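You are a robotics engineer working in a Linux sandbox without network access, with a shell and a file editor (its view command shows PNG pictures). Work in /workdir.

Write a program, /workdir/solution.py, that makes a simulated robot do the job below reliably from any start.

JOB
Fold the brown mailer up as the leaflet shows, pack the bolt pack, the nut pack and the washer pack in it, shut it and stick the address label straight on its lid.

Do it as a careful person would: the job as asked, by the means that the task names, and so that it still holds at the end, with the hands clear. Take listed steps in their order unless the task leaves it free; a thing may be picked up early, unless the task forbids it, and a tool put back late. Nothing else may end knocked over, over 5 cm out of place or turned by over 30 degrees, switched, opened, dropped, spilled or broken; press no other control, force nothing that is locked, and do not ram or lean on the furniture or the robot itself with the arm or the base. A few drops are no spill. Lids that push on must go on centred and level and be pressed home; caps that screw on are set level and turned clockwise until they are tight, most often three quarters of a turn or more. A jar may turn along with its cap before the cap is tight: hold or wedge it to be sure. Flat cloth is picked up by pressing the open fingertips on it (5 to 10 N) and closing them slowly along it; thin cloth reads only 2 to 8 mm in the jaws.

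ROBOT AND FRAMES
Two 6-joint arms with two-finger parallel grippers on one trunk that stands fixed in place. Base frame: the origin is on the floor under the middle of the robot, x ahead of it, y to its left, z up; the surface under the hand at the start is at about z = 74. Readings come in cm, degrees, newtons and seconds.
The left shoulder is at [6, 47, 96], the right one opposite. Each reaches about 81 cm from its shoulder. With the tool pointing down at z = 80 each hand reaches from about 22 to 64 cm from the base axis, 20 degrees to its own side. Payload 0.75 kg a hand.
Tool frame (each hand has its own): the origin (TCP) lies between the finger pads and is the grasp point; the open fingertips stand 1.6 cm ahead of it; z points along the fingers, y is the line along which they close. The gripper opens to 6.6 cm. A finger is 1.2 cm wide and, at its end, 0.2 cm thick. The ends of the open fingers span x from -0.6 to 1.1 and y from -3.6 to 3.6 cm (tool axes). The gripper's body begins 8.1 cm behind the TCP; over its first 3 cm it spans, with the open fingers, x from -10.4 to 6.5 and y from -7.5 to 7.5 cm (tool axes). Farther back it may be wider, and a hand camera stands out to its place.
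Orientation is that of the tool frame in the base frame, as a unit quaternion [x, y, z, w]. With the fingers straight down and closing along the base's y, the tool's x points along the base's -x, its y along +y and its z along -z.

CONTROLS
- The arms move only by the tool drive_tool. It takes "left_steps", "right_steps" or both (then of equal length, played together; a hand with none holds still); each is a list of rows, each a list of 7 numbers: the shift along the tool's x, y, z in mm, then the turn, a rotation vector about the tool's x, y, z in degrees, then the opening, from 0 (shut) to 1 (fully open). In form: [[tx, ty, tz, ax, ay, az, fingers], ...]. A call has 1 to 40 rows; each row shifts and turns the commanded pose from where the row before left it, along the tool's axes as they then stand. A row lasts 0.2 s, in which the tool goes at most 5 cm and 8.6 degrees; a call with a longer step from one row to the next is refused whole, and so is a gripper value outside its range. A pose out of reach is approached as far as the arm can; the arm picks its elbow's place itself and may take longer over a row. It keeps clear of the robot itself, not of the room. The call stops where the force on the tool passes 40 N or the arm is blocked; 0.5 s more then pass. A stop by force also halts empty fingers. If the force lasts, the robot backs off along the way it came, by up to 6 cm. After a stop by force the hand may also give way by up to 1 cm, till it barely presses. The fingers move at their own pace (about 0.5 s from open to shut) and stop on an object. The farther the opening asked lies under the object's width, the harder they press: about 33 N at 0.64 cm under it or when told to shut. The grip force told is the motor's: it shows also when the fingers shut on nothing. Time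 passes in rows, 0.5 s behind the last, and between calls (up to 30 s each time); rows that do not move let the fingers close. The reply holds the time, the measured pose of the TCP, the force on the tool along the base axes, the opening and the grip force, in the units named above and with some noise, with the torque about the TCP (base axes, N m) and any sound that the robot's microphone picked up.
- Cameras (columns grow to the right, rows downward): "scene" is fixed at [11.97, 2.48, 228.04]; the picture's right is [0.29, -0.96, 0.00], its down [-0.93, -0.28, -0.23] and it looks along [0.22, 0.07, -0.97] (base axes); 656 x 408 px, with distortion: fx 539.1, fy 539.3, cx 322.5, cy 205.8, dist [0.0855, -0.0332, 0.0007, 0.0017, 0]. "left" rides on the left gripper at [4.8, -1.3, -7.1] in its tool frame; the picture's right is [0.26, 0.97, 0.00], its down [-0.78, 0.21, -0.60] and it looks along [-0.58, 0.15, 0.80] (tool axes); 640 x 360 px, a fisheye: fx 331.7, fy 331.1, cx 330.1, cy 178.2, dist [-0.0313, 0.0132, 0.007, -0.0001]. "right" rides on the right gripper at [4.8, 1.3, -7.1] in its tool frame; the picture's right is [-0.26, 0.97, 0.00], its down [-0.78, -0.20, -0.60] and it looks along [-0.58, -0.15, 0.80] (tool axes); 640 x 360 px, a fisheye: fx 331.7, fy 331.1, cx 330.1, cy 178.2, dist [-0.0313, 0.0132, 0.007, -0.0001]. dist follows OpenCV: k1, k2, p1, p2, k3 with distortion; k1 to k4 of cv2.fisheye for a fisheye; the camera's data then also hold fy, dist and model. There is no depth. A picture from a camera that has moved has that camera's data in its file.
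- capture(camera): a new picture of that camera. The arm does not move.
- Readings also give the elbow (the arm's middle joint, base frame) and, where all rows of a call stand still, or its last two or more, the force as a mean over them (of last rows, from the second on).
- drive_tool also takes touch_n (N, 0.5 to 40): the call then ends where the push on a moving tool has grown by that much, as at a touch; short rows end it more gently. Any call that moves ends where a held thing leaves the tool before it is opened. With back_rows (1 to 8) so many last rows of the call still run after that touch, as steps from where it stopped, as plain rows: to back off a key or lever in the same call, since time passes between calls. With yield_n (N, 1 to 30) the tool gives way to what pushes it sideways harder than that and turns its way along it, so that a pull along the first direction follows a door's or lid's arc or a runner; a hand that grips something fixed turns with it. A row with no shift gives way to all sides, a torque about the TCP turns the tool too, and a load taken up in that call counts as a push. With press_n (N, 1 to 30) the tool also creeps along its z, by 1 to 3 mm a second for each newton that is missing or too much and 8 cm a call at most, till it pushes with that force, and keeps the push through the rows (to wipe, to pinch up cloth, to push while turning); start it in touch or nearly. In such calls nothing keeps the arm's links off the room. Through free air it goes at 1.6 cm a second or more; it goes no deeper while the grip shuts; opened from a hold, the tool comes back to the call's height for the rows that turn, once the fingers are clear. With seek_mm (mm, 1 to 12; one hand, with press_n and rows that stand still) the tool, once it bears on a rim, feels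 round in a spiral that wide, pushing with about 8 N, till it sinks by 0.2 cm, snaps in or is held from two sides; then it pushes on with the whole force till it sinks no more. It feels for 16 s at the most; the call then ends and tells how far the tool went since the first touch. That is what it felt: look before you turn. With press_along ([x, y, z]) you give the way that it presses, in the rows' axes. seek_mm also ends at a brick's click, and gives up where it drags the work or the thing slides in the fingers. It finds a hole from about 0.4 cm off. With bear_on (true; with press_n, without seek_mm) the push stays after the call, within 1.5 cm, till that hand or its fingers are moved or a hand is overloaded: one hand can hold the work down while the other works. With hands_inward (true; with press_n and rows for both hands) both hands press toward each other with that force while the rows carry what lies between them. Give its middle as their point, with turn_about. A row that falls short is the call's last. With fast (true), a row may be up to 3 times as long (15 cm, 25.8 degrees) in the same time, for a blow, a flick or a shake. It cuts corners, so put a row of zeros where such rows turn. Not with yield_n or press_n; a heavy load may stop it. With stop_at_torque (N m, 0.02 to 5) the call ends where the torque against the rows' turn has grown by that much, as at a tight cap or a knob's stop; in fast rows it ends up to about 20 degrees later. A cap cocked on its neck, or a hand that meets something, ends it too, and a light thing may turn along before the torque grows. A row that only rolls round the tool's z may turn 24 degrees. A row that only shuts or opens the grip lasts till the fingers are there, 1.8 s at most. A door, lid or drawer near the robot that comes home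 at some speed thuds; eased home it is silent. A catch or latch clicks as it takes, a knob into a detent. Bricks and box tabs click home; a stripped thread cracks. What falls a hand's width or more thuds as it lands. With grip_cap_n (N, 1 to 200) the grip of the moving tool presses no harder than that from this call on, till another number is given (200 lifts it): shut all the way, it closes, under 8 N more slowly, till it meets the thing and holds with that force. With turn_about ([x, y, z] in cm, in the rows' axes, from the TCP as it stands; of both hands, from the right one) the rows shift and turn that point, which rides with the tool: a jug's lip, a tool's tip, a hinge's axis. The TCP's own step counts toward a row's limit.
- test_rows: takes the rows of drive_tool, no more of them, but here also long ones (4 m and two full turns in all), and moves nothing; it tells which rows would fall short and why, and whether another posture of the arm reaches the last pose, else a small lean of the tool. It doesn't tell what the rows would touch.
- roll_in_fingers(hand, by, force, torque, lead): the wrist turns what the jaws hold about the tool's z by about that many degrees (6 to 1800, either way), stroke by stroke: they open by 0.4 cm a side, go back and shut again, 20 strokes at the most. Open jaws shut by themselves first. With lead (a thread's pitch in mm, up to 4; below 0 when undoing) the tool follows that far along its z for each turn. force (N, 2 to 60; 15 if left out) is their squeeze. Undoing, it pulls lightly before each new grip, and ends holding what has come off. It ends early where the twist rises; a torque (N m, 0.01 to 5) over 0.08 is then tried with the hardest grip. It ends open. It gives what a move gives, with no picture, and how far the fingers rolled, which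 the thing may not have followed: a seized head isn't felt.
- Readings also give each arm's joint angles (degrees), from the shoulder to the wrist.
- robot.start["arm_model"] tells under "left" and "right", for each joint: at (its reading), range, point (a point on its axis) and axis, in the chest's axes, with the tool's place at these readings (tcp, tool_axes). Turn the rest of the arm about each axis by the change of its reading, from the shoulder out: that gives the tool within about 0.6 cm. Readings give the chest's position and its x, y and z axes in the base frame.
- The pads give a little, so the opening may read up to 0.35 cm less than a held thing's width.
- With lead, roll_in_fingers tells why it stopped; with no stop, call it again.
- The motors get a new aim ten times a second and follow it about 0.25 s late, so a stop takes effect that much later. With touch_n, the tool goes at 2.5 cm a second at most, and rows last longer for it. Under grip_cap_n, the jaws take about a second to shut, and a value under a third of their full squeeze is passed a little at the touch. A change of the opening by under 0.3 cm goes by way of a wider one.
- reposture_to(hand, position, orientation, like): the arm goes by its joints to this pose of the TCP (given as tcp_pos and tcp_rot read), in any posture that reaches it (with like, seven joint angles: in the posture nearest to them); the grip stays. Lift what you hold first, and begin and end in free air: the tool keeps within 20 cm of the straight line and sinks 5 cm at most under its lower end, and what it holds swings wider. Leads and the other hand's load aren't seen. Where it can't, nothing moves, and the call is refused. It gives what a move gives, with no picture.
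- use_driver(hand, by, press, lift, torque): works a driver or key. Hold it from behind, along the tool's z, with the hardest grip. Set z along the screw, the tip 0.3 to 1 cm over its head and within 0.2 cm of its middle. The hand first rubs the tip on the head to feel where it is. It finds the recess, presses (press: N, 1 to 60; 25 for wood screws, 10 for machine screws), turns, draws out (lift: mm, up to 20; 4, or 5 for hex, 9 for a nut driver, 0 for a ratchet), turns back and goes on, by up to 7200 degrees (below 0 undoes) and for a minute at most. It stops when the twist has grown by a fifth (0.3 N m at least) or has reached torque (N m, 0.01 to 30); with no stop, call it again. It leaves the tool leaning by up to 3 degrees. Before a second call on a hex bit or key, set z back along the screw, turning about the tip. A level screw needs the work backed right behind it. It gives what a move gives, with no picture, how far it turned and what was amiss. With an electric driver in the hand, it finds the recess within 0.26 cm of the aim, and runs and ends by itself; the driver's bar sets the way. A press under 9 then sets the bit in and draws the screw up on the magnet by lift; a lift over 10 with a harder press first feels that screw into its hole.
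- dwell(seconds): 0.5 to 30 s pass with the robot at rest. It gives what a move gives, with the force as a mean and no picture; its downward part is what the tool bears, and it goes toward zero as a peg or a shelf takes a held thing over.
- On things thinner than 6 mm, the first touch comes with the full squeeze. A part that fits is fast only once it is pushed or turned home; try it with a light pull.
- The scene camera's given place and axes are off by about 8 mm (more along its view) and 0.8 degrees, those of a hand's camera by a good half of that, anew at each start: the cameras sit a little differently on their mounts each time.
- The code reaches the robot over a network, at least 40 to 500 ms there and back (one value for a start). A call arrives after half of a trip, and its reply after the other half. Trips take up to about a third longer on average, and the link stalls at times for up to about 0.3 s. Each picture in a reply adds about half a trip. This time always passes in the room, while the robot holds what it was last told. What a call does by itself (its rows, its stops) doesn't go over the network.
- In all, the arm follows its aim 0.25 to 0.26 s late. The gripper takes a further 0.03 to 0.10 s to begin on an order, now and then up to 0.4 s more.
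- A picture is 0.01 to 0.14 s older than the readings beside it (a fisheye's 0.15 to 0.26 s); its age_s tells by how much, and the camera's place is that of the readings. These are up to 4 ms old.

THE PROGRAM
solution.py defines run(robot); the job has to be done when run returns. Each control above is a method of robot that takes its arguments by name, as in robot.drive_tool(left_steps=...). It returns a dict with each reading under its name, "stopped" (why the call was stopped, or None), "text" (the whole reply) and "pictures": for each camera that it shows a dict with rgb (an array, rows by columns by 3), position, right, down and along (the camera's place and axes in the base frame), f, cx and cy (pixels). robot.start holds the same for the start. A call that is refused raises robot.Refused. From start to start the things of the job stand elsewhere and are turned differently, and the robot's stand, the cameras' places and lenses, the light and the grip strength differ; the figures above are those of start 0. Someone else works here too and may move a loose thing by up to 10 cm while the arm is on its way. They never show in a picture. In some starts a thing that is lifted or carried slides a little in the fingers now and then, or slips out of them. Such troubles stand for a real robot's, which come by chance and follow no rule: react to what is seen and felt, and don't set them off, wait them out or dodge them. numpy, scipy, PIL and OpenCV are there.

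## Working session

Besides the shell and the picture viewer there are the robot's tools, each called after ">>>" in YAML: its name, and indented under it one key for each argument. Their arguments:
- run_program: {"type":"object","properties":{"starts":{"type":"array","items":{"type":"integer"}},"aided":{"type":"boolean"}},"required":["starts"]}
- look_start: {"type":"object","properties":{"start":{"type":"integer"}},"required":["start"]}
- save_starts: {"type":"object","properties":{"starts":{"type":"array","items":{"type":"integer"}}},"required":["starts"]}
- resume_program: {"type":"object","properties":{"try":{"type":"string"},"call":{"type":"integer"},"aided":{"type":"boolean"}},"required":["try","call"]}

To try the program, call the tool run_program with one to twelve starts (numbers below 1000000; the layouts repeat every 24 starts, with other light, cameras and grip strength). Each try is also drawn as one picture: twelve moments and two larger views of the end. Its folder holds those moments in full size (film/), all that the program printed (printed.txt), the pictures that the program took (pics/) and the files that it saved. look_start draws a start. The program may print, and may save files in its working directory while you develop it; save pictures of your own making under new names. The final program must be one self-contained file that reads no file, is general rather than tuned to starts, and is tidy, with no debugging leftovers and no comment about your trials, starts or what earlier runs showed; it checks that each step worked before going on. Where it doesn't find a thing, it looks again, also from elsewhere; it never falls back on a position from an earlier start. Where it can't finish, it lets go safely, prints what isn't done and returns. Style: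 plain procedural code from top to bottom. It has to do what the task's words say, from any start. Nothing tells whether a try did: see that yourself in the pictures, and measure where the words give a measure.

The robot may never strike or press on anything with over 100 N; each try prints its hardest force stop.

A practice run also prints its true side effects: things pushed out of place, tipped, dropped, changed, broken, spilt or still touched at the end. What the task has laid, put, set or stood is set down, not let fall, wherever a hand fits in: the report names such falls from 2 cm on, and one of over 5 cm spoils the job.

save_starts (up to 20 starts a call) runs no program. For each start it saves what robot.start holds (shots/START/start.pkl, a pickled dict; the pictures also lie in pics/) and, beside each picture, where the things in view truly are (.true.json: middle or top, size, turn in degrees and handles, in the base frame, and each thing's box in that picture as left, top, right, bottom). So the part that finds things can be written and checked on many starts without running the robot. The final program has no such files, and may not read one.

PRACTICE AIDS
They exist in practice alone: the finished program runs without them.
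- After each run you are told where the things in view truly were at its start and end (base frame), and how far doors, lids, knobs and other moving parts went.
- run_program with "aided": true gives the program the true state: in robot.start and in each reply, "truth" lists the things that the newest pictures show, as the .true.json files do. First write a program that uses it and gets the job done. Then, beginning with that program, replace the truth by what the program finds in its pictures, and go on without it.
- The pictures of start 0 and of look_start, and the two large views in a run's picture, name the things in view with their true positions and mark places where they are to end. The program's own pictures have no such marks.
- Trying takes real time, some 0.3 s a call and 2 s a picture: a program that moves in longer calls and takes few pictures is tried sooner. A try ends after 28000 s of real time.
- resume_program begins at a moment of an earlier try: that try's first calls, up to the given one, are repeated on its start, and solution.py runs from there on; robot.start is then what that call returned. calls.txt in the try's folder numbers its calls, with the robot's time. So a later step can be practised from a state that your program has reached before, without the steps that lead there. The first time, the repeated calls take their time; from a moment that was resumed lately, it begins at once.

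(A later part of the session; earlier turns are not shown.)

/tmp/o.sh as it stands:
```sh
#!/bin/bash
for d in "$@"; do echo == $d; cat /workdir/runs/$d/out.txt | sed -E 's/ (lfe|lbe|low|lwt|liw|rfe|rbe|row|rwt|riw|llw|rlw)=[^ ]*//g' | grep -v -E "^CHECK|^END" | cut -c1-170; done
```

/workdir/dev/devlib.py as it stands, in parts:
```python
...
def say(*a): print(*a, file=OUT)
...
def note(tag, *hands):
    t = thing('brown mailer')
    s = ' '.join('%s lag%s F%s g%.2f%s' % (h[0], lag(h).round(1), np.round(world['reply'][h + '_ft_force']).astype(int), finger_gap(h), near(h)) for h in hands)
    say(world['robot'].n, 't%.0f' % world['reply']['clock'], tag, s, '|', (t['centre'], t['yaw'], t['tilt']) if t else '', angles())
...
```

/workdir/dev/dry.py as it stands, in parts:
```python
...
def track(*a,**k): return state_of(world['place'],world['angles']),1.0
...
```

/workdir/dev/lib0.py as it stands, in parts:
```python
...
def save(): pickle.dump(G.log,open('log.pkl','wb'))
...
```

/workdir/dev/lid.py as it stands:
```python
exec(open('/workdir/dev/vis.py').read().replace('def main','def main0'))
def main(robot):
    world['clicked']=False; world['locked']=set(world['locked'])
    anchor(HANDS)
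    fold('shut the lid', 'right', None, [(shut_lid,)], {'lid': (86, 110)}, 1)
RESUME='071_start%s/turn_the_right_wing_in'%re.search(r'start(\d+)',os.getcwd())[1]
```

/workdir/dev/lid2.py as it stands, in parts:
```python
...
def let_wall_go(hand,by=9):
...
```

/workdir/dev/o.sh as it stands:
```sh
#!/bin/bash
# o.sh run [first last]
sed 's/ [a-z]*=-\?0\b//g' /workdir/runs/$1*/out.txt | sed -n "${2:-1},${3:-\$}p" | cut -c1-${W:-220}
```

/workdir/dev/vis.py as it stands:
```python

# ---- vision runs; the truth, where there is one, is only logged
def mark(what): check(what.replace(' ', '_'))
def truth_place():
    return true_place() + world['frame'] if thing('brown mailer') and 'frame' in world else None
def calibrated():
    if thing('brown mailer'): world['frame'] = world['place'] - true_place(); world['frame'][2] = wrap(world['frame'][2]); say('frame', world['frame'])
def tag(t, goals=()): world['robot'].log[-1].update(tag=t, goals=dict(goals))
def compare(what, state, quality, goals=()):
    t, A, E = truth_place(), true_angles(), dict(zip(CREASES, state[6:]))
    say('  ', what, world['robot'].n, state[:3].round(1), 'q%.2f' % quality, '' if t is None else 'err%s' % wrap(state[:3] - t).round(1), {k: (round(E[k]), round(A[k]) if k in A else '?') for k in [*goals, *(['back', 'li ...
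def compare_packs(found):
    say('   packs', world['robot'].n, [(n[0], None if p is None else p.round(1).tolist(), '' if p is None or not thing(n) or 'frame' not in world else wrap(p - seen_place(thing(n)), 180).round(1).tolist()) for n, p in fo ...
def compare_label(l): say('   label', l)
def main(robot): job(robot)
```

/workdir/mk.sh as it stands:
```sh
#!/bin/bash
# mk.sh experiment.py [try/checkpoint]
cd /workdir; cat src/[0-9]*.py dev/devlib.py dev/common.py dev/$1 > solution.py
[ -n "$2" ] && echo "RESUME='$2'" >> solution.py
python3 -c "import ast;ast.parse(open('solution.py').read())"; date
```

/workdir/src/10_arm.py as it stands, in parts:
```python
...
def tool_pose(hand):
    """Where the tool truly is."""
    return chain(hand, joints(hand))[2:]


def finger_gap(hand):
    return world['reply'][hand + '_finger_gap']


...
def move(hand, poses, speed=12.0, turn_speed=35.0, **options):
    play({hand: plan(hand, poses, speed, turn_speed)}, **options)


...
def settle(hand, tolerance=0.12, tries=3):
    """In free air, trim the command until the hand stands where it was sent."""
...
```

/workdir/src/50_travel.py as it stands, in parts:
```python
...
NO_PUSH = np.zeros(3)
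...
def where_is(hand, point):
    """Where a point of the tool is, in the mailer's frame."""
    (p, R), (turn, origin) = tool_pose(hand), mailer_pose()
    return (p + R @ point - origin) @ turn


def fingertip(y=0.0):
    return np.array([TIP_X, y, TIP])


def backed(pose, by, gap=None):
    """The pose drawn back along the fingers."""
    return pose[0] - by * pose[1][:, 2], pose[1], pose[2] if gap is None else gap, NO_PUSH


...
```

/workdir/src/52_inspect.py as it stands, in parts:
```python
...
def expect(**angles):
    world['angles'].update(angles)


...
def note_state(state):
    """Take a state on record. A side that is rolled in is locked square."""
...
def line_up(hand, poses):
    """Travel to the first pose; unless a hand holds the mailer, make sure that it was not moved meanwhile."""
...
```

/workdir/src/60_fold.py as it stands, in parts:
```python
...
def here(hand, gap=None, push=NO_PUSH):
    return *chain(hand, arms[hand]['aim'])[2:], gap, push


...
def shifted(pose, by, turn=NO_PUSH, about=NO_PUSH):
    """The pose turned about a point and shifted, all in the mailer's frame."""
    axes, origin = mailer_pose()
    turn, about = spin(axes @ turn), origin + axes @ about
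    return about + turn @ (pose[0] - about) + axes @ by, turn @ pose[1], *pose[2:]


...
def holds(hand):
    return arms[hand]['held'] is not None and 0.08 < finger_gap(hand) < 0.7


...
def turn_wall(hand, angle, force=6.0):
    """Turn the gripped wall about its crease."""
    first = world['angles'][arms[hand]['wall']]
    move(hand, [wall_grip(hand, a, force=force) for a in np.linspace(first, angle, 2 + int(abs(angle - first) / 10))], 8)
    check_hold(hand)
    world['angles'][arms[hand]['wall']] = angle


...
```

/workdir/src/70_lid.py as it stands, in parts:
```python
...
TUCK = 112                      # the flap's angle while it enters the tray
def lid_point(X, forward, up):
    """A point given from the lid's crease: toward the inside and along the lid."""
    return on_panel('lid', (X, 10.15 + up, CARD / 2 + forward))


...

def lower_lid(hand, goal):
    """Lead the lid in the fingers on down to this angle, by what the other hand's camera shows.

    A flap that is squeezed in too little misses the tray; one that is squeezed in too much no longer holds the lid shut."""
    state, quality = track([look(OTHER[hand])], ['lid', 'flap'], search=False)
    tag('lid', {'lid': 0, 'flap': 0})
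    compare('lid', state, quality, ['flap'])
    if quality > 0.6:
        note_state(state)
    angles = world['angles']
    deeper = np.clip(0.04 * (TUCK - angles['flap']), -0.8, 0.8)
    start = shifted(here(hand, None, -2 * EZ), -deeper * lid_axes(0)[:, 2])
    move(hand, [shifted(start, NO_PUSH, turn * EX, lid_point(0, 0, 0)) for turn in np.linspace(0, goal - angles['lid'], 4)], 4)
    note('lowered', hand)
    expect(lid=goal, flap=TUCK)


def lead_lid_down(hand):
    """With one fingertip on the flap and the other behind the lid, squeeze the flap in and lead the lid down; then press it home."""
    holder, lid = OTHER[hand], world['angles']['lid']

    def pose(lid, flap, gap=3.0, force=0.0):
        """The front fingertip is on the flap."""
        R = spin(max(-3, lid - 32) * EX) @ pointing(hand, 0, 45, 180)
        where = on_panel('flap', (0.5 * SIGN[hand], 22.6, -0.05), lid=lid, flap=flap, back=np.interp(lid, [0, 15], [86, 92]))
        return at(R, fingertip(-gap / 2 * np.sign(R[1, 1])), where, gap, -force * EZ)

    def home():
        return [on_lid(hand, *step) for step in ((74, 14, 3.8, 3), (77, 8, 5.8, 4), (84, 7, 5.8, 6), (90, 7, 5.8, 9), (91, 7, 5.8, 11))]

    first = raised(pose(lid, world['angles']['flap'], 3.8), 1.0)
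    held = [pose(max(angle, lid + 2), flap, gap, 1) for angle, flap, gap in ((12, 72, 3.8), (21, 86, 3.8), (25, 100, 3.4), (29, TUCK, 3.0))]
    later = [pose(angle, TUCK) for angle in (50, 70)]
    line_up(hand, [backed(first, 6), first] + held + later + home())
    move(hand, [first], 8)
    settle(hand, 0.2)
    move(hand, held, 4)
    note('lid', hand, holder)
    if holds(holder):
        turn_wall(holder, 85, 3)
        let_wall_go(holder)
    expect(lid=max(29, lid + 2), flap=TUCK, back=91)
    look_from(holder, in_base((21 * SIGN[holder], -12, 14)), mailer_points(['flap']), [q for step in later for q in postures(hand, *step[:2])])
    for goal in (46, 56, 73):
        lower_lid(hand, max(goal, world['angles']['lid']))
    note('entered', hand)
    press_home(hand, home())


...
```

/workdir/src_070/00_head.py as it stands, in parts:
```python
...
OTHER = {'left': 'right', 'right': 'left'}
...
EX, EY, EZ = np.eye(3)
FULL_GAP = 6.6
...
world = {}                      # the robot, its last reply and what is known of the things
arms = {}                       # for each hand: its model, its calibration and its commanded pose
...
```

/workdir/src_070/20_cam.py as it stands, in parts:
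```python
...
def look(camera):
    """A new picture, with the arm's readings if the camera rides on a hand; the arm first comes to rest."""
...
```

```bash
cd /workdir; cat src/45_track.py src/52_inspect.py; /tmp/o.sh 072_start107; ls runs/072_start107/pics
```

```text
# ---------------------------------------------------------------- seeing the mailer

def rim_table(spacing=0.8):
    """Points round every panel of the flat blank: the panel's number, the point and the way out of the panel."""
    rows = []
    for number, panel in enumerate(PANELS.values()):
        for first, last, out in zip(panel['corners'], np.roll(panel['corners'], -1, axis=0), panel['out']):
            count = max(1, round(np.linalg.norm(last - first) / spacing))
            rows += [(number, *(first + (k + 0.5) / count * (last - first)), CARD / 2, *out, 0) for k in range(count)]
    rows = np.array(rows)
    return rows[:, 0].astype(int), rows[:, 1:4], rows[:, 4:]


RIM_PANELS, RIM_POINTS, RIM_OUT = rim_table()
FIRST_CREASE = 6                # a state holds x, y and yaw, a lift and two tilts, and then the creases' angles


def state_of(place, angles):
    return np.r_[place, 0, 0, 0, [angles[name] for name in CREASES]]


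def panel_poses(state):
    """The turns and shifts that take the flat blank's panels to the base frame."""
    frames = folded(dict(zip(CREASES, state[FIRST_CREASE:]))).values()
    turn = spin(state[2] * EZ) @ spin([state[4], state[5], 0])
    return turn @ np.array([R for R, _ in frames]), np.array([p for _, p in frames]) @ turn.T + [*state[:2], world['table'] + state[3]]


def placed(poses, panels, points):
    return np.einsum('nij,nj->ni', poses[0][panels], points) + poses[1][panels]


def card_depths(poses, eye, rays, margin):
    """How far each ray runs before it meets card."""
    depths = np.full(len(rays), 999.0)
    for R, p, panel in zip(*poses, PANELS.values()):
        start, along = (eye - p) @ R, rays @ R
        depth = (CARD / 2 - start[2]) / (along[:, 2] + 1e-9)
        inside = np.max((start[:2] + depth[:, None] * along[:, :2]) @ panel['out'].T - panel['reach'], axis=1) < margin
        depths = np.where(inside & (depth > 0), np.minimum(depths, depth), depths)
    return depths


def as_view(picture):
    """A picture with its camera's pose and the maps in which card is looked for."""
    r, g, b = np.moveaxis(cv2.GaussianBlur(picture['rgb'], (0, 0), 0.8), 2, 0)
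    total = r + g + b + 20
    red, yellow = (r - g) / total, (g - b) / total
    card = (red > 0.028) & (yellow > 0.02) & (yellow < 0.17) & (total > 75)
    mat = (red < -0.04) & (yellow > 0) & (total > 90)
    pale = ~card & ~mat & (total > 430)
    eye, axes = camera_pose(picture)
    return dict(picture, eye=eye, axes=axes, red=red, light=np.log(total), card=card.astype(np.float32),
                robot=cv2.erode((~card & ~mat & ~pale).astype(np.float32), np.ones((3, 3), np.uint8)),
                votes=(card - 1.5 * mat - 1.0 * pale).astype(np.float32))


def pixels_in(view, points):
    return to_pixels(view, (points - view['eye']) @ view['axes'])


def sample(image, pixels):
    pixels = np.asarray(pixels, np.float32).reshape(len(pixels), -1, 2)
    return cv2.remap(image, pixels[..., 0], pixels[..., 1], cv2.INTER_LINEAR)


def contour(view, poses):
    """The points of the panels' rims at which the view should show card end, and how they lie in it."""
    turns = poses[0][RIM_PANELS]
    out, normal = np.einsum('nij,nj->ni', turns, RIM_OUT), turns[:, :, 2]
    along = np.cross(normal, out)
    points = placed(poses, RIM_PANELS, RIM_POINTS)
    across = np.cross(along, points - view['eye'])
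    across *= (np.sign(np.sum(across * out, axis=1)) / np.linalg.norm(across, axis=1))[:, None]
    face = CARD / 2 * np.sign(np.sum(across * normal, axis=1))[:, None]
    points = points + face * normal
    depth = np.linalg.norm(points - view['eye'], axis=1)
    rays = (points - view['eye']) / depth[:, None]
    hidden = card_depths(poses, view['eye'], rays, 0.1) < depth - 0.6
    beyond = card_depths(poses, view['eye'], rays + 0.25 * across / depth[:, None], 0.1)
    pixels, ahead, aside = (pixels_in(view, points + step) for step in (0, 0.1 * along, 0.1 * across))
    length = np.linalg.norm(ahead - pixels, axis=1) + 1e-6
    normals = (ahead - pixels)[:, ::-1] * [1, -1] / length[:, None]
    normals *= np.sign(np.sum(normals * (aside - pixels), axis=1))[:, None]
    keep = ~hidden & (beyond > depth + 0.9) & np.all((pixels > 4) & (pixels < np.array(view['card'].shape[::-1]) - 5), axis=1)
    return dict(panels=RIM_PANELS[keep], points=(RIM_POINTS + face * EZ)[keep], pixels=pixels[keep], normals=normals[keep],
                length=8 * length[keep], on_card=beyond[keep] < 999)


def edges_near(view, rim, reach):
    """For each point of a contour: how far out the best edge within reach lies, how clear it is, and whether the robot hides the spot."""
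    steps = np.arange(-reach - 3, reach + 4)
    spots = rim['pixels'][:, None] + steps[:, None] * rim['normals'][:, None]
    red, light, card, robot = (sample(view[name], spots) for name in ('red', 'light', 'card', 'robot'))
    redder, lighter = ((line[:, :-4] + line[:, 1:-3] - line[:, 3:-1] - line[:, 4:]) / 2 for line in (red, light))
    strength = np.where(rim['on_card'][:, None], np.abs(lighter) / 0.4, redder / 0.12 + np.maximum(-lighter, 0) * (red[:, 4:] > -0.03))
    strength = np.maximum(strength, 0) * card[:, :-4] * (1 - robot[:, 4:])
    best = 1 + np.argmax((np.tanh(strength) * (1 - 0.4 * (steps[2:-2] / (reach + 1)) ** 2))[:, 1:-1], axis=1)
    before, peak, after = (strength[np.arange(len(best)), best + k] for k in (-1, 0, 1))
    fine = np.clip(0.5 * (before - after) / np.minimum(before - 2 * peak + after, -1e-3), -0.7, 0.7)
    return steps[2:-2][best] + fine, np.tanh(peak), robot[:, reach:reach + 7].max(axis=1) > 0.5


def agreement(views, state):
    """How well a state explains the views, and the share of its visible outline that lies on an edge."""
    poses, score, found, due = panel_poses(state), 0.0, 0.0, 1e-6
    for view in views:
        shape = np.zeros(view['votes'].shape, np.uint8)
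        pixels = np.round(pixels_in(view, placed(poses, RIM_PANELS, RIM_POINTS))).astype(np.int32)
        for number in range(len(PANELS)):
            cv2.fillPoly(shape, [pixels[RIM_PANELS == number]], 1)
        score += cv2.mean(view['votes'], shape)[0] * cv2.countNonZero(shape) / 8
        rim = contour(view, poses)
        if len(rim['panels']):
            _, strength, hidden = edges_near(view, rim, 2)
            score += np.sum((strength - 0.3) * rim['length'] * ~hidden)
            outline = rim['length'] * ~hidden * ~rim['on_card']
            found, due = found + outline @ (strength > 0.4), due + outline.sum()
    return score, found / max(due, 200)


def refine(views, state, centre, spread, reaches=(14, 8, 5, 3)):
    """Draw the state's contours onto the edges near them, and a wall that is held into the fingers."""
    grips = [(list(PANELS).index(arms[hand]['wall']), tool_pose(hand)[0] + tool_pose(hand)[1] @ fingertip()) for hand in HANDS if holds(hand)]
    for reach in reaches:
        poses, matches = panel_poses(state), []
        for view in views:
            rim = contour(view, poses)
            if len(rim['panels']):
                offsets, strength, hidden = edges_near(view, rim, reach)
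                weight = 0.01 * rim['length'] * strength ** 2 * (strength > 0.3) * ~hidden * np.where(rim['on_card'], 0.4, 1.0)
                matches.append((view, rim, offsets, weight))

        def misses(x):
            poses = panel_poses(x)
            edges = [np.sum((pixels_in(view, placed(poses, rim['panels'], rim['points'])) - rim['pixels']) * rim['normals'], axis=1) - offsets
                     for view, rim, offsets, _ in matches]
            return np.concatenate(edges + [[4 * ((tip - poses[1][wall]) @ poses[0][wall][:, 2] - CARD / 2) for wall, tip in grips]])

        if matches:
            weights = np.concatenate([match[3] for match in matches] + [np.full(len(grips), 4.0)])
            state = robust_fit(misses, state, spread, [0.5 + 0.2 * reach], centre, weights)
    return state


def search_place(view, state):
    """The few places within a hand's reach of this state at which its shape best covers card in the view."""
    poses = panel_poses(state)
    middles = np.array([np.r_[panel['corners'].mean(axis=0), CARD / 2] for panel in PANELS.values()])[RIM_PANELS]
    inner = placed(poses, RIM_PANELS, RIM_POINTS + 0.25 * (middles - RIM_POINTS))[::4]
    outer = placed(poses, RIM_PANELS, RIM_POINTS + 1.5 * RIM_OUT)
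    rays = (outer - view['eye']) / np.linalg.norm(outer - view['eye'], axis=1, keepdims=True)
    outer = outer[card_depths(poses, view['eye'], rays, 0.8) == 999][::2]
    points = np.vstack([inner, outer]) - [*state[:2], 0]
    weights = np.r_[np.full(len(inner), 1 / len(inner)), np.full(len(outer), -0.6 / max(1, len(outer)))]
    shifts = np.array([(x, y, 0) for x in np.arange(-13, 13.1, 1.3) for y in np.arange(-13, 13.1, 1.3)]) + [*state[:2], 0]
    votes, rated = cv2.blur(view['votes'], (7, 7)), []
    for turn in np.arange(-48, 49, 8):
        scores = sample(votes, pixels_in(view, shifts[:, None] + points @ spin(turn * EZ).T)) @ weights
        rated.append((scores.max(), np.r_[shifts[np.argmax(scores), :2], state[2] + turn, state[3:]]))
    return [found for _, found in sorted(rated, key=lambda pair: -pair[0])[:3]]


def crease_spreads(angles, worked):
    return [15.0 if name in worked else 1.2 if abs(angles[name]) < 8 else 3.0 for name in CREASES]


def track(pictures, worked=(), guesses=(), search=True):
    """The state that best explains the pictures, and how much of its outline they bear out.

    The creases that were worked on are tried at all angles; the guesses are other sets of angles to start from."""
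    views, angles = [as_view(picture) for picture in pictures], world['angles']
    known = state_of(world['place'], {name: angle if abs(angle) >= 8 or name in worked else 0.0 for name, angle in angles.items()})
    spread = np.r_[2.0, 2.0, 8.0, 0.12, 0.5, 0.5, crease_spreads(angles, worked)]

    def best_of(starts):
        fits = [refine(views, start, start, spread) for start in starts]
        return max(((*agreement(views, fit), fit) for fit in fits), key=lambda rated: rated[0])

    def with_angles(state, changes):
        return state_of(state[:3], {**dict(zip(CREASES, known[FIRST_CREASE:])), **changes})

    best = best_of([known] + [with_angles(known, guess) for guess in guesses])
    if search and best[1] < 0.75:
        starts = [with_angles(place, guess) for place in search_place(views[0], known) for guess in ({}, *guesses)]
        best = max(best, best_of(starts), key=lambda rated: rated[0])
    for name in worked:
        index, tries = FIRST_CREASE + CREASES.index(name), []
        for angle in np.arange(-4, 93 if name == 'lid' else 130, 4):
            tries.append(best[2].copy())
            tries[-1][index] = angle
        other = max(tries, key=lambda state: agreement(views, state)[0])
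        if abs(other[index] - best[2][index]) > 4:
            other = best_of([with_angles(other, {crease: other[FIRST_CREASE + CREASES.index(crease)] for crease in worked})])
            best = other if other[0] > best[0] + 10 else best
    return best[2], best[1]




# ---------------------------------------------------------------- keeping track of the mailer

def expect(**angles):
    world['angles'].update(angles)


def strayed(place, other):
    """How far the mailer's walls lie from where they would at the other place."""
    return np.hypot(*(place - other)[:2]) + 0.15 * abs(wrap(place[2] - other[2]))


def mailer_points(worked=()):
    """Points on the mailer's rims in the base frame, more of them on the panels that were worked on."""
    points = placed(panel_poses(state_of(world['place'], world['angles'])), RIM_PANELS, RIM_POINTS)
    return np.vstack([points[::6], points[np.isin(RIM_PANELS, [list(PANELS).index(name) for name in worked])][::2]])


def note_state(state):
    """Take a state on record. A side that is rolled in is locked square."""
    angles = dict(zip(CREASES, state[FIRST_CREASE:]))
    for side in world['locked']:
        angles.update({side + part: 90.0 for part in (' outer', ' top', ' inner', ' front ear', ' back ear')})
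    angles['lid'] = min(angles['lid'], 92.0)
    world.update(place=np.r_[state[:2], wrap(state[2] + 90) - 90], angles=angles, seen=dict(angles))


def within(goals, angles):
    return all(low <= angles[name] <= high for name, (low, high) in goals.items())


def inspect(hand, goals=()):
    """Look at the mailer and note its place and its creases' angles; what comes as a surprise is looked at from elsewhere too.

    The goals name the creases that were worked on, and the angles between which they should now lie."""
    s, angles, goals, place = SIGN[hand], world['angles'], dict(goals), world['place']
    eyes = [(10, -1, 31), (17, 6, 29), (8, 0, 43)] if angles['back'] < 20 else [(16, -8, 25), (9, -6, 31), (20, -3, 34)]
    edgewise = [(23, -2, 12)] if 'lid' in goals else [(22, -8, 16)] if 'front' in goals and angles['front'] < 45 else []
    guesses = [{name: world['seen'][name] for name in goals}] if goals else []
    guesses += [{hand + ' outer': 50, hand + ' top': 55, hand + ' inner': inner} for inner in (0, 55) if hand + ' top' in goals]
    pictures, best = [], (0.55, None)
    for count, (X, Y, Z) in enumerate(edgewise + eyes):
        pictures.append(look_from(hand, in_base((s * X, Y, Z)), mailer_points(goals)))
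        tag('inspect', goals)
        if count < len(edgewise):
            continue
        state, quality = track(pictures[::-1][:2 + len(edgewise)], goals, guesses)
        compare('inspect', state, quality, goals)
        if quality > best[0] - 0.1 * (best[1] is not None):
            best, world['place'] = (quality, state), state[:3]
        plain = strayed(state[:3], place) < 2.0 and within(goals, dict(zip(CREASES, state[FIRST_CREASE:])))
        if quality > 0.72 and (plain or count > len(edgewise)):
            break
    if best[1] is None:
        raise Setback('the mailer was not found')
    note_state(best[1])


def line_up(hand, poses):
    """Travel to the first pose; unless a hand holds the mailer, make sure that it was not moved meanwhile."""
    approach(hand, poses)
    if any(map(holds, HANDS)):
        return
    place = world['place']
    state, quality = track([look(hand)], search=False)
    tag('line')
    compare('line', state, quality)
    if quality < 0.55 or strayed(state[:3], place) > 0.8:
        inspect(hand)
        if strayed(world['place'], place) > 0.5:
            raise Moved()
        world['place'] = place
        approach(hand, poses)


def post_watcher(hand, eye, poses=()):
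    """Bring a hand's camera to where it can watch the mailer while the other hand goes through these poses, and take a first look."""
    others = [q for pose in poses for q in postures(OTHER[hand], *pose[:2])]
    return watch_mailer(look_from(hand, in_base(eye), mailer_points(), others))


def watch_mailer(picture):
    """Note the mailer's place as the watching hand's picture shows it, and return the picture."""
    state, quality = track([picture])
    tag('watch')
    compare('watch', state, quality)
    if quality < 0.5:
        raise Setback('the mailer is out of sight')
    world['place'] = np.r_[state[:2], wrap(state[2] + 90) - 90]
    return picture
== 072_start107
472 t888 lid r lag[0.5 0.  0.8] F[ 1 -1  9] g2.85 l lag[ 0.2 -0.2  0. ] F[ 0  1 16] g0.26 | ([43.5, 1.9, 74.1], -88.0, 0) fw=90 l=26 tf=110
   lid 480 [ 41.9   1.5 -92.7] q0.90 err[ 0.1 -0.2 -0.6] {'flap': (122, 132), 'back': (91, 92), 'lid': (23, 22)}
481 t902 lowered r lag[ 0.5 -0.   0.2] F[6 4 0] g3.03 | ([42.2, 1.8, 74.1], -93.0, 0) fw=86 bw=92 l=40 tf=131
   lid 483 [ 41.8   1.4 -92.8] q0.93 err[ 0.1 -0.2 -0.1] {'flap': (115, 131), 'back': (91, 92), 'lid': (40, 40)}
484 t907 lowered r lag[ 0.4  0.  -0. ] F[1 0 6] g3.07 | ([42.2, 1.8, 74.1], -93.0, 0) fw=86 bw=92 l=60 tf=130
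   lid 486 [ 41.8   1.4 -92.9] q0.96 err[ 0.1 -0.2 -0.2] {'flap': (128, 129), 'back': (91, 92), 'lid': (60, 60)}
487 t910 lowered r lag[ 0.5 -0.1  0.1] F[ 0 -2  7] g3.03 | ([41.7, 1.8, 74.1], -92.0, 0) fw=86 bw=92 l=72 tf=128
487 t910 entered r lag[ 0.5 -0.1  0.1] F[ 0 -2  7] g3.03 | ([41.7, 1.8, 74.1], -92.0, 0) fw=86 bw=92 l=72 tf=128
488 t914 home r lag[0.3 0.1 0.2] F[-7 -9 18] g5.81 | ([41.7, 2.1, 74.1], -92.0, 0) fw=85 bw=92 l=91 tf=88
   inspect 497 [ 41.1   2.  -92.7] q0.98 err[-0.2  0.  -0.7] {'lid': (90, '?'), 'back': (91, '?')}
497 t929 DONE shut the lid  | ([41.8, 2.2, 74.1], -92.0, 0) fw=85
520_right.json
520_right.png
534_left.json
534_left.png
536_left.json
536_left.png
539_left.json
539_left.png
542_left.json
542_left.png
550_right.json
550_right.png
553_right.json
553_right.png
```

```bash
cd /workdir; python3 -c "
from PIL import Image
n=['534','536','539']
W=Image.new('RGB',(1280,720))
for k,a in enumerate(n): W.paste(Image.open('runs/072_start107/pics/%s_left.png'%a),((k%2)*640,(k//2)*360))
W.paste(Image.open('runs/072_start107/pics/542_left.png'),(640,360))
W.save('v/l.png')"
```

```text
(no output)
```

View /workdir/v/l.png

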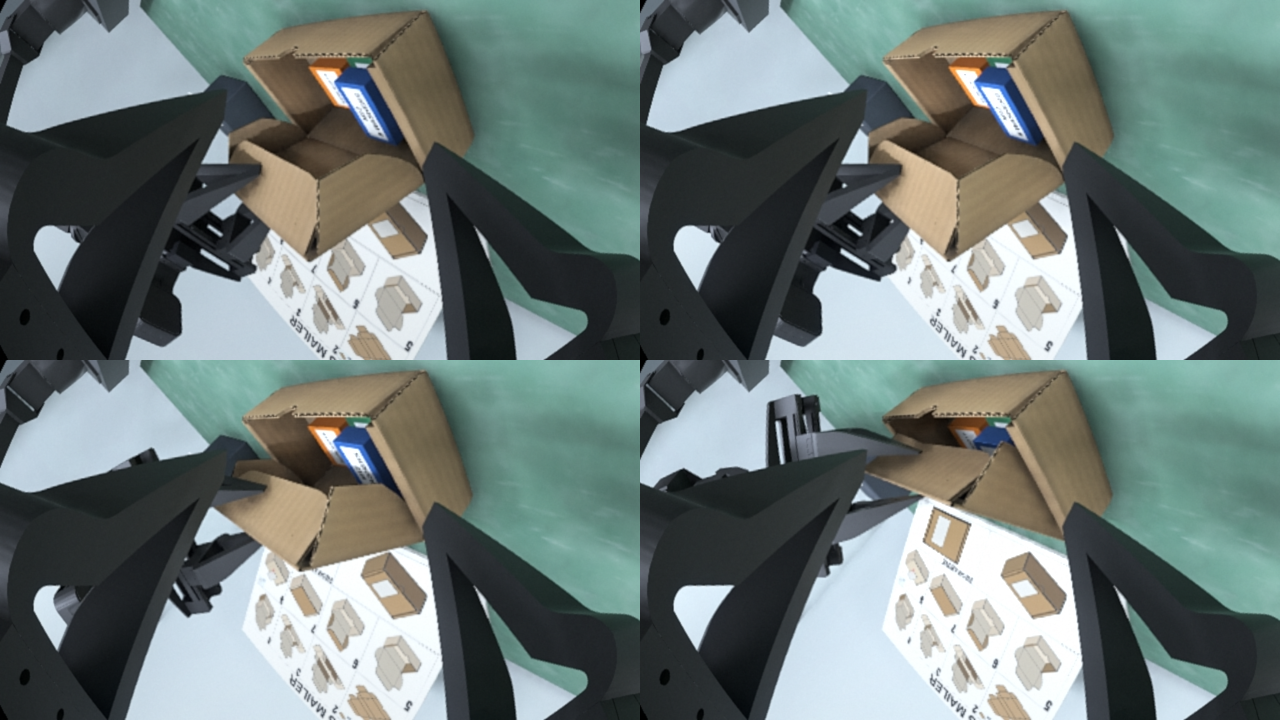

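```bash
cd /workdir; python3 - <<'E'
s=open('src/70_lid.py').read()
a=s.index('def lower_lid'); b=s.index('def lead_lid_down')
s=s[:a]+'''def lower_lid(hand, goal):
    """Lead the lid in the fingers on down to this angle, about its hinge as the other hand's camera shows it."""
    state, quality = track([look(OTHER[hand])], ['lid', 'flap'], search=False)
    tag('lid', {'lid': 0, 'flap': 0})
    compare('lid', state, quality, ['flap'])
    if quality > 0.6:
        note_state(state)
    say('tips', [where_is(hand, fingertip(k * finger_gap(hand) / 2)) - lid_point(0, 0, 10) for k in (-1, 1)])
    start = here(hand, None, -2 * EZ)
    move(hand, [shifted(start, NO_PUSH, turn * EX, lid_point(0, 0, 0)) for turn in np.linspace(0, goal - world['angles']['lid'], 4)], 4)
    note('lowered', hand)
    expect(lid=goal, flap=TUCK)


'''+s[b:]
s=s.replace('''    line_up(hand, [backed(first, 6), first] + held + later + home())
    move(hand, [first], 8)
    settle(hand, 0.2)
    move(hand, held, 4)
    note('lid', hand, holder)
    if holds(holder):
        turn_wall(holder, 85, 3)
        let_wall_go(holder)
''','''    line_up(hand, [backed(first, 6), first] + held + later + home())
    if holds(holder):
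        turn_wall(holder, 86, 4)
    move(hand, [first], 8)
    settle(hand, 0.2)
    move(hand, held, 4)
    note('lid', hand, holder)
    move(hand, [(*tool_pose(hand), None, NO_PUSH)], 6)
    note('eased', hand, holder)
    let_wall_go(holder)
    note('free', hand)
''')
open('src/70_lid.py','w').write(s)
E
./mk.sh lid.py
```

```text
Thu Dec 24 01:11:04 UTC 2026
```

>>> resume_program:
  try: "071_start107"
  call: 465

```text
start 107: the program ran to its end; ended at 931 s after 33 calls; force stops 0; side effects: none; picture: runs/074_start107/film.png
truly, at the start (base frame, cm): brown mailer middle [30.1, 2.2, 74.1], turned -82.0 degrees; bolt pack middle [46.0, 26.0, 75.0], turned 56.0 degrees; brown mailer inside top [30.5, 2.3, 74.3], turned -82.0 degrees; nut pack middle [60.7, 34.5, 74.9], turned 49.0 degrees; washer pack middle [49.6, 16.9, 74.9], turned -40.0 degrees; address label middle [43.7, -35.5, 81.5], turned -99.0 degrees; brown mailer right back ear middle [39.0, -7.1, 74.1], turned to 0.0 degrees (shut 90.0, open 0.0); brown mailer right outer wall middle [31.7, -8.8, 74.1], turned to -0.0 degrees (shut 90.0, open 0.0); brown mailer right wall top middle [32.1, -11.6, 74.1], turned to -0.0 degrees (shut 90.0, open 0.0); brown mailer back wall middle [37.7, 3.3, 74.1], turned to -0.0 degrees (shut 90.0, open 0.0); brown mailer right inner wall middle [32.5, -14.3, 74.1], turned to 0.0 degrees (shut 90.0, open 0.0); brown mailer right lid wing middle [46.5, -4.7, 74.1], turned to 0.0 degrees (shut 90.0, open 0.0); brown mailer right front ear middle [24.1, -9.2, 74.1], turned to -0.0 degrees (shut 90.0, open 0.0); brown mailer lid middle [45.1, 4.4, 74.1], turned to -0.0 degrees (shut 90.0, open 0.0); brown mailer front wall middle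 [22.5, 1.1, 74.1], turned to 0.0 degrees (shut 90.0, open 0.0); brown mailer left back ear middle [36.0, 13.7, 74.1], turned to 0.0 degrees (shut 90.0, open 0.0)
truly, at the end (base frame, cm): brown mailer middle [43.7, 2.2, 74.1], turned -89.0 degrees; bolt pack middle [44.1, 5.7, 75.3], turned -2.0 degrees; nut pack middle [44.0, -0.3, 75.2], turned 0.0 degrees; washer pack middle [44.0, 5.2, 77.2], turned 179.0 degrees; address label middle [43.7, -35.5, 81.5], turned -99.0 degrees; brown mailer left wall top middle [43.6, 10.4, 79.2], turned to 84.1 degrees (shut 90.0, open 0.0); brown mailer left front ear middle [40.4, 10.3, 76.7], turned to 89.4 degrees (shut 90.0, open 0.0); brown mailer left outer wall middle [43.6, 10.8, 76.7], turned to 89.4 degrees (shut 90.0, open 0.0); brown mailer left inner wall middle [43.6, 10.0, 76.8], turned to 95.0 degrees (shut 90.0, open 0.0); brown mailer left lid wing middle [43.7, 9.4, 77.1], turned to 95.7 degrees (shut 90.0, open 0.0); brown mailer right wall top middle [43.9, -6.1, 79.1], turned to 94.1 degrees (shut 90.0, open 0.0); brown mailer right front ear middle [40.8, -6.2, 76.7], turned to 89.4 degrees (shut 90.0, open 0.0); brown mailer right lid wing middle [44.0, -5.1, 77.1], turned to 96.5 degrees (shut 90.0, open 0.0); brown mailer right outer wall middle [43.9, -6.5, 76.7], turned to 89.4 degrees (shut 90.0, open 0.0); brown mailer right inner wall middle [43.9, -5.7, 76.7], turned to 85.1 degrees (shut 90.0, open 0.0); brown mailer front wall middle [38.4, 2.0, 76.6], turned to 84.9 degrees (shut 90.0, open 0.0)
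truly, parts that move: brown mailer right back ear turns from 90 (shut) to 0 (open) degrees: 0 at the start, 0 to 0 on the way, 0 at the end; brown mailer right outer wall turns from 90 (shut) to 0 (open) degrees: -0 at the start, -0 to 89.5 on the way, 89.4 at the end; brown mailer right wall top turns from 90 (shut) to 0 (open) degrees: -0 at the start, -0 to 94.5 on the way, 94.1 at the end; brown mailer back wall turns from 90 (shut) to 0 (open) degrees: -0 at the start, -0 to 91.5 on the way, 90.5 at the end; brown mailer right inner wall turns from 90 (shut) to 0 (open) degrees: 0 at the start, 0 to 85.1 on the way, 85.1 at the end; brown mailer right lid wing turns from 90 (shut) to 0 (open) degrees: 0 at the start, 0 to 96.7 on the way, 96.5 at the end; brown mailer right front ear turns from 90 (shut) to 0 (open) degrees: -0 at the start, -0 to 89.4 on the way, 89.4 at the end; brown mailer lid turns from 90 (shut) to 0 (open) degrees: -0 at the start, -0.8 to 92.2 on the way, 92.2 at the end
```

```bash
cd /workdir; /tmp/o.sh $(ls runs|tail -1)
```

```text
== 074_start107
473 t889 lid r lag[0.5 0.1 0.9] F[ 1 -1  9] g2.85 l lag[ 0.1 -0.2  0. ] F[ 4 -5  0] g0.22 |  
474 t890 eased r lag[ 0.2 -0.  -0.1] F[ 0  2 -4] g2.96 l lag[ 0.  -0.2  0. ] F[ 5 -4  1] g0.22 |  
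475 t893 free r lag[0.3 0.  0.5] F[-2 -2 -2] g2.77 |  
   lid 481 [ 42.6   1.5 -89.7] q0.93  {'flap': (110, '?'), 'back': (91, '?'), 'lid': (17, '?')}
tips [array([ 0.05,  0.45, -1.34]), array([ 0.06, -2.58, -1.23])]
482 t904 lowered r lag[-0.3  0.2 -0.1] F[ 2  4 -1] g3.03 |  
   lid 484 [ 42.7   1.4 -89.6] q0.93  {'flap': (111, '?'), 'back': (92, '?'), 'lid': (52, '?')}
tips [array([-0.  ,  1.48, -0.95]), array([ 0.05, -1.02, -2.22])]
485 t908 lowered r lag[-0.3  0.2 -0.2] F[0 1 5] g3.00 |  
   lid 487 [ 43.1   1.5 -89.2] q0.91  {'flap': (102, '?'), 'back': (92, '?'), 'lid': (59, '?')}
tips [array([-0.01,  1.4 , -0.44]), array([ 0.03, -1.22, -1.96])]
488 t913 lowered r lag[-0.2  0.1 -0.3] F[2 0 6] g3.03 |  
488 t913 entered r lag[-0.2  0.1 -0.3] F[2 0 6] g3.03 |  
489 t916 home r lag[0.2 0.  0.2] F[ -7 -10  19] g5.74 |  
   inspect 498 [ 43.1   2.  -89.2] q1.00  {'lid': (91, '?'), 'back': (91, '?')}
498 t931 DONE shut the lid  |  
```

>>> resume_program:
  try: "071_start107"
  call: 465
  aided: true

```text
start 107: the program ran to its end; ended at 936 s after 39 calls; force stops 0; side effects: none; picture: runs/075_start107/film.png
truly, at the start (base frame, cm): brown mailer middle [30.1, 2.2, 74.1], turned -82.0 degrees; bolt pack middle [46.0, 26.0, 75.0], turned 56.0 degrees; brown mailer inside top [30.5, 2.3, 74.3], turned -82.0 degrees; nut pack middle [60.7, 34.5, 74.9], turned 49.0 degrees; washer pack middle [49.6, 16.9, 74.9], turned -40.0 degrees; address label middle [43.7, -35.5, 81.5], turned -99.0 degrees; brown mailer right back ear middle [39.0, -7.1, 74.1], turned to 0.0 degrees (shut 90.0, open 0.0); brown mailer right outer wall middle [31.7, -8.8, 74.1], turned to -0.0 degrees (shut 90.0, open 0.0); brown mailer right wall top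 middle [32.1, -11.6, 74.1], turned to -0.0 degrees (shut 90.0, open 0.0); brown mailer back wall middle [37.7, 3.3, 74.1], turned to -0.0 degrees (shut 90.0, open 0.0); brown mailer right inner wall middle [32.5, -14.3, 74.1], turned to 0.0 degrees (shut 90.0, open 0.0); brown mailer right lid wing middle [46.5, -4.7, 74.1], turned to 0.0 degrees (shut 90.0, open 0.0); brown mailer right front ear middle [24.1, -9.2, 74.1], turned to -0.0 degrees (shut 90.0, open 0.0); brown mailer lid middle [45.1, 4.4, 74.1], turned to -0.0 degrees (shut 90.0, open 0.0); brown mailer front wall middle [22.5, 1.1, 74.1], turned to 0.0 degrees (shut 90.0, open 0.0); brown mailer left back ear middle [36.0, 13.7, 74.1], turned to 0.0 degrees (shut 90.0, open 0.0)
truly, at the end (base frame, cm): bolt pack middle [44.2, 5.8, 75.3], turned -4.0 degrees; nut pack middle [43.9, -0.1, 75.2], turned -2.0 degrees; washer pack middle [44.1, 5.4, 77.2], turned 177.0 degrees; address label middle [43.7, -35.5, 81.5], turned -99.0 degrees; brown mailer left front ear middle [40.6, 10.6, 76.7], turned to 89.4 degrees (shut 90.0, open 0.0); brown mailer left wall top middle [43.7, 10.6, 79.2], turned to 84.6 degrees (shut 90.0, open 0.0); brown mailer left outer wall middle [43.7, 10.9, 76.7], turned to 89.4 degrees (shut 90.0, open 0.0); brown mailer left inner wall middle [43.7, 10.2, 76.8], turned to 94.5 degrees (shut 90.0, open 0.0); brown mailer left lid wing middle [43.8, 9.6, 77.1], turned to 95.7 degrees (shut 90.0, open 0.0); brown mailer right wall top middle [43.4, -6.0, 79.1], turned to 93.9 degrees (shut 90.0, open 0.0); brown mailer right front ear middle [40.2, -5.9, 76.7], turned to 89.4 degrees (shut 90.0, open 0.0); brown mailer right lid wing middle [43.5, -4.9, 77.1], turned to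 96.6 degrees (shut 90.0, open 0.0); brown mailer front wall middle [38.2, 2.4, 76.6], turned to 84.6 degrees (shut 90.0, open 0.0); brown mailer right outer wall middle [43.4, -6.3, 76.7], turned to 89.4 degrees (shut 90.0, open 0.0); brown mailer tuck flap middle [38.7, 2.4, 76.5], turned to 87.4 degrees (shut 90.0, open 0.0); brown mailer right inner wall middle [43.4, -5.6, 76.7], turned to 85.2 degrees (shut 90.0, open 0.0)
truly, parts that move: brown mailer right back ear turns from 90 (shut) to 0 (open) degrees: 0 at the start, 0 to 0 on the way, 0 at the end; brown mailer right outer wall turns from 90 (shut) to 0 (open) degrees: -0 at the start, -0 to 89.5 on the way, 89.4 at the end; brown mailer right wall top turns from 90 (shut) to 0 (open) degrees: -0 at the start, -0 to 94.3 on the way, 93.9 at the end; brown mailer back wall turns from 90 (shut) to 0 (open) degrees: -0 at the start, -0 to 91.5 on the way, 90.9 at the end; brown mailer right inner wall turns from 90 (shut) to 0 (open) degrees: 0 at the start, 0 to 85.2 on the way, 85.2 at the end; brown mailer right lid wing turns from 90 (shut) to 0 (open) degrees: 0 at the start, 0 to 96.7 on the way, 96.6 at the end; brown mailer right front ear turns from 90 (shut) to 0 (open) degrees: -0 at the start, -0 to 89.4 on the way, 89.4 at the end; brown mailer lid turns from 90 (shut) to 0 (open) degrees: -0 at the start, -0.8 to 91.8 on the way, 91.8 at the end
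```

```bash
cd /workdir; /tmp/o.sh $(ls runs|tail -1)
```

```text
== 075_start107
474 t890 lid r lag[0.4 0.1 0.7] F[2 2 6] g3.00 l lag[ 0.1 -0.2  0. ] F[ 4 -4  0] g0.22 | ([43.4, 1.8, 74.1], -89.0, 0) fw=86 l=24 tf=114
   >> 475 ['stopped in row 1 (right hand): the held thing left the tool; the commanded pose is now the measured one']
   >> 477 ['stopped (right hand): the held thing left the tool; the commanded pose is now the measured one']
   >> 478 ['stopped (right hand): the held thing left the tool; the commanded pose is now the measured one']
480 t898 eased r lag[ 0.4 -0.1  0.3] F[ 1  0 -2] g3.00 l lag[-0.1 -0.2  0. ] F[ 5 -4  0] g0.22 | ([43.1, 1.7, 74.1], -90.0, 0) fw=86 l=19 tf=117
481 t901 free r lag[ 0.4 -0.1  0.4] F[ 1 -1  0] g3.03 | ([43.2, 1.7, 74.1], -91.0, 0) fw=86 bw=92 l=19 tf=116
   lid 487 [ 42.8   1.3 -91.1] q0.92 err[ 0.1 -0.2 -0.2] {'flap': (113, 114), 'back': (91, 92), 'lid': (18, 18)}
tips [array([-0.05,  0.55, -1.61]), array([ 0.06, -2.47, -1.48])]
488 t909 lowered r lag[0.  0.2 0.1] F[ 5  6 -2] g3.07 | ([43.2, 1.9, 74.1], -91.0, 0) fw=86 bw=92 l=50 tf=116
   lid 490 [ 42.8   1.5 -91.3] q0.95 err[ 0.1 -0.2 -0.4] {'flap': (112, 116), 'back': (92, 92), 'lid': (50, 50)}
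tips [array([-0.16,  1.59, -1.14]), array([-0.01, -1.18, -2.45])]
491 t913 lowered r lag[-0.1  0.3  0. ] F[0 0 5] g3.07 | ([43.2, 1.9, 74.1], -91.0, 0) fw=86 bw=92 l=58 tf=114
   lid 493 [ 42.9   1.5 -91.4] q0.92 err[ 0.1 -0.2 -0.5] {'flap': (112, 113), 'back': (92, 92), 'lid': (57, 59)}
tips [array([-0.16,  1.7 , -0.82]), array([ 0.  , -0.92, -2.41])]
494 t917 lowered r lag[-0.   0.3  0.2] F[ 1 -2  8] g3.00 | ([43.4, 2.0, 74.1], -91.0, 0) fw=86 l=73 tf=112
494 t917 entered r lag[-0.   0.3  0.2] F[ 1 -2  8] g3.00 | ([43.4, 2.0, 74.1], -91.0, 0) fw=86 l=73 tf=112
495 t920 home r lag[0.1 0.2 0.2] F[ -8 -10  19] g5.74 | ([43.5, 2.3, 74.1], -91.0, 0) fw=85 bw=92 l=91 tf=88
   inspect 504 [ 42.9   2.2 -91.5] q1.00 err[-0.2  0.1 -0.6] {'lid': (91, '?'), 'back': (91, '?')}
504 t935 DONE shut the lid  | ([43.6, 2.3, 74.1], -91.0, 0) fw=85
```

```bash
cd /workdir; python3 - <<'E'
s=open('src/70_lid.py').read()
a=s.index('def lower_lid'); b=s.index('def lead_lid_down')
s=s[:a]+'''def lower_lid(hand, goal, flap=0.0):
    """Lead the lid in the fingers on down to this angle, about its hinge as the other hand's camera shows it, and squeeze the flap in this far.

    A flap that is squeezed in too little misses the tray; one that is squeezed in too much no longer holds the lid shut."""
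    state, quality = track([look(OTHER[hand])], ['lid', 'flap'], search=False)
    tag('lid', {'lid': 0, 'flap': 0})
    compare('lid', state, quality, ['flap'])
    if quality > 0.6:
        note_state(state)
    say('tips', [where_is(hand, fingertip(k * finger_gap(hand) / 2)) - lid_point(0, 0, 10) for k in (-1, 1)])
    squeeze = min(0.04 * (flap - world['angles']['flap']), 0.9)
    start = here(hand, arms[hand]['opening'] * FULL_GAP - squeeze if squeeze > 0.3 else None, -2 * EZ)
    move(hand, [shifted(start, NO_PUSH, turn * EX, lid_point(0, 0, 0)) for turn in np.linspace(0, goal - world['angles']['lid'], 4)], 4)
    note('lowered', hand)
    expect(lid=goal, flap=max(flap, world['angles']['flap']))


'''+s[b:]
s=s.replace('''    for goal in (46, 56, 73):
        lower_lid(hand, max(goal, world['angles']['lid']))
''','''    lower_lid(hand, max(48, world['angles']['lid']))
    lower_lid(hand, 73, 135)
''')
open('src/70_lid.py','w').write(s)
E
./mk.sh lid.py
```

```text
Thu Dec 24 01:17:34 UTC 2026
```

>>> resume_program:
  try: "071_start107"
  call: 465
  aided: true

```text
start 107: the program ran to its end; ended at 928 s after 32 calls; force stops 0; side effects: none; picture: runs/076_start107/film.png
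truly, at the start (base frame, cm): brown mailer middle [30.1, 2.2, 74.1], turned -82.0 degrees; bolt pack middle [46.0, 26.0, 75.0], turned 56.0 degrees; brown mailer inside top [30.5, 2.3, 74.3], turned -82.0 degrees; nut pack middle [60.7, 34.5, 74.9], turned 49.0 degrees; washer pack middle [49.6, 16.9, 74.9], turned -40.0 degrees; address label middle [43.7, -35.5, 81.5], turned -99.0 degrees; brown mailer right back ear middle [39.0, -7.1, 74.1], turned to 0.0 degrees (shut 90.0, open 0.0); brown mailer right outer wall middle [31.7, -8.8, 74.1], turned to -0.0 degrees (shut 90.0, open 0.0); brown mailer right wall top middle [32.1, -11.6, 74.1], turned to -0.0 degrees (shut 90.0, open 0.0); brown mailer back wall middle [37.7, 3.3, 74.1], turned to -0.0 degrees (shut 90.0, open 0.0); brown mailer right inner wall middle [32.5, -14.3, 74.1], turned to 0.0 degrees (shut 90.0, open 0.0); brown mailer right lid wing middle [46.5, -4.7, 74.1], turned to 0.0 degrees (shut 90.0, open 0.0); brown mailer right front ear middle [24.1, -9.2, 74.1], turned to -0.0 degrees (shut 90.0, open 0.0); brown mailer lid middle [45.1, 4.4, 74.1], turned to -0.0 degrees (shut 90.0, open 0.0); brown mailer front wall middle [22.5, 1.1, 74.1], turned to 0.0 degrees (shut 90.0, open 0.0); brown mailer left back ear middle [36.0, 13.7, 74.1], turned to 0.0 degrees (shut 90.0, open 0.0)
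truly, at the end (base frame, cm): brown mailer middle [43.2, 2.2, 74.1], turned -91.0 degrees; bolt pack middle [43.8, 5.7, 75.3], turned -4.0 degrees; nut pack middle [43.5, -0.3, 75.2], turned -2.0 degrees; washer pack middle [43.8, 5.2, 77.2], turned 178.0 degrees; address label middle [43.7, -35.5, 81.5], turned -99.0 degrees; brown mailer left wall top middle [43.4, 10.4, 79.2], turned to 84.1 degrees (shut 90.0, open 0.0); brown mailer left front ear middle [40.2, 10.5, 76.7], turned to 89.4 degrees (shut 90.0, open 0.0); brown mailer left outer wall middle [43.4, 10.8, 76.7], turned to 89.4 degrees (shut 90.0, open 0.0); brown mailer left inner wall middle [43.4, 10.0, 76.8], turned to 95.1 degrees (shut 90.0, open 0.0); brown mailer left lid wing middle [43.4, 9.4, 77.1], turned to 95.7 degrees (shut 90.0, open 0.0); brown mailer right wall top middle [43.1, -6.1, 79.1], turned to 94.0 degrees (shut 90.0, open 0.0); brown mailer right front ear middle [39.9, -6.1, 76.7], turned to 89.4 degrees (shut 90.0, open 0.0); brown mailer right lid wing middle [43.2, -5.1, 77.1], turned to 96.6 degrees (shut 90.0, open 0.0); brown mailer right outer wall middle [43.1, -6.5, 76.7], turned to 89.4 degrees (shut 90.0, open 0.0); brown mailer front wall middle [37.8, 2.2, 76.6], turned to 84.6 degrees (shut 90.0, open 0.0); brown mailer right inner wall middle [43.1, -5.7, 76.7], turned to 85.2 degrees (shut 90.0, open 0.0)
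truly, parts that move: brown mailer right back ear turns from 90 (shut) to 0 (open) degrees: 0 at the start, 0 to 0 on the way, 0 at the end; brown mailer right outer wall turns from 90 (shut) to 0 (open) degrees: -0 at the start, -0 to 89.5 on the way, 89.4 at the end; brown mailer right wall top turns from 90 (shut) to 0 (open) degrees: -0 at the start, -0 to 94.5 on the way, 94 at the end; brown mailer back wall turns from 90 (shut) to 0 (open) degrees: -0 at the start, -0 to 91.5 on the way, 91 at the end; brown mailer right inner wall turns from 90 (shut) to 0 (open) degrees: 0 at the start, 0 to 85.2 on the way, 85.2 at the end; brown mailer right lid wing turns from 90 (shut) to 0 (open) degrees: 0 at the start, 0 to 96.7 on the way, 96.6 at the end; brown mailer right front ear turns from 90 (shut) to 0 (open) degrees: -0 at the start, -0 to 89.4 on the way, 89.4 at the end; brown mailer lid turns from 90 (shut) to 0 (open) degrees: -0 at the start, -0.8 to 91.7 on the way, 91.7 at the end
```

```bash
cd /workdir; /tmp/o.sh $(ls runs|tail -1)
```

```text
== 076_start107
473 t889 lid r lag[0.3 0.1 0.5] F[2 0 6] g3.29 l lag[ 0.1 -0.2  0. ] F[ 4 -5  1] g0.22 | ([43.4, 1.9, 74.1], -89.0, 0) fw=86 l=25 tf=113
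   >> 474 ['stopped in row 1 (right hand): the held thing left the tool; the commanded pose is now the measured one']
476 t893 eased r lag[ 0.3 -0.   0.2] F[-1 -2 -2] g2.89 l lag[-0.1 -0.2  0. ] F[ 3 -2  1] g0.22 | ([43.2, 1.8, 74.1], -90.0, 0) fw=86 l=21 tf=120
477 t896 free r lag[0.4 0.1 0.5] F[6 5 0] g3.03 | ([43.1, 1.8, 74.1], -90.0, 0) fw=86 bw=92 l=19 tf=116
   lid 483 [ 42.7   1.4 -90.4] q0.91 err[ 0.  -0.2 -0.5] {'flap': (113, 113), 'back': (91, 92), 'lid': (19, 19)}
tips [array([-0.  ,  0.66, -1.54]), array([ 0.06, -2.34, -1.44])]
484 t905 lowered r lag[-0.   0.2  0.1] F[6 7 0] g3.07 | ([43.1, 1.9, 74.1], -90.0, 0) fw=86 bw=92 l=52 tf=117
   lid 486 [ 42.7   1.4 -90.4] q0.93 err[ 0.1 -0.2 -0.4] {'flap': (112, 116), 'back': (92, 92), 'lid': (52, 52)}
tips [array([-0.05,  1.7 , -1.15]), array([ 0.05, -1.06, -2.5 ])]
487 t909 lowered r lag[0.  0.1 0. ] F[ 2 -1  7] g2.11 | ([43.1, 1.8, 74.1], -90.0, 0) fw=86 bw=92 l=78 tf=131
487 t909 entered r lag[0.  0.1 0. ] F[ 2 -1  7] g2.11 | ([43.1, 1.8, 74.1], -90.0, 0) fw=86 bw=92 l=78 tf=131
488 t913 home r lag[0.  0.2 0.2] F[-7 -9 20] g5.81 | ([43.2, 2.1, 74.1], -91.0, 0) fw=85 bw=92 l=91 tf=88
   inspect 497 [ 42.6   2.  -91.3] q0.99 err[-0.2  0.1 -0.4] {'lid': (90, '?'), 'back': (92, '?')}
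497 t927 DONE shut the lid  | ([43.2, 2.2, 74.1], -91.0, 0) fw=85
```

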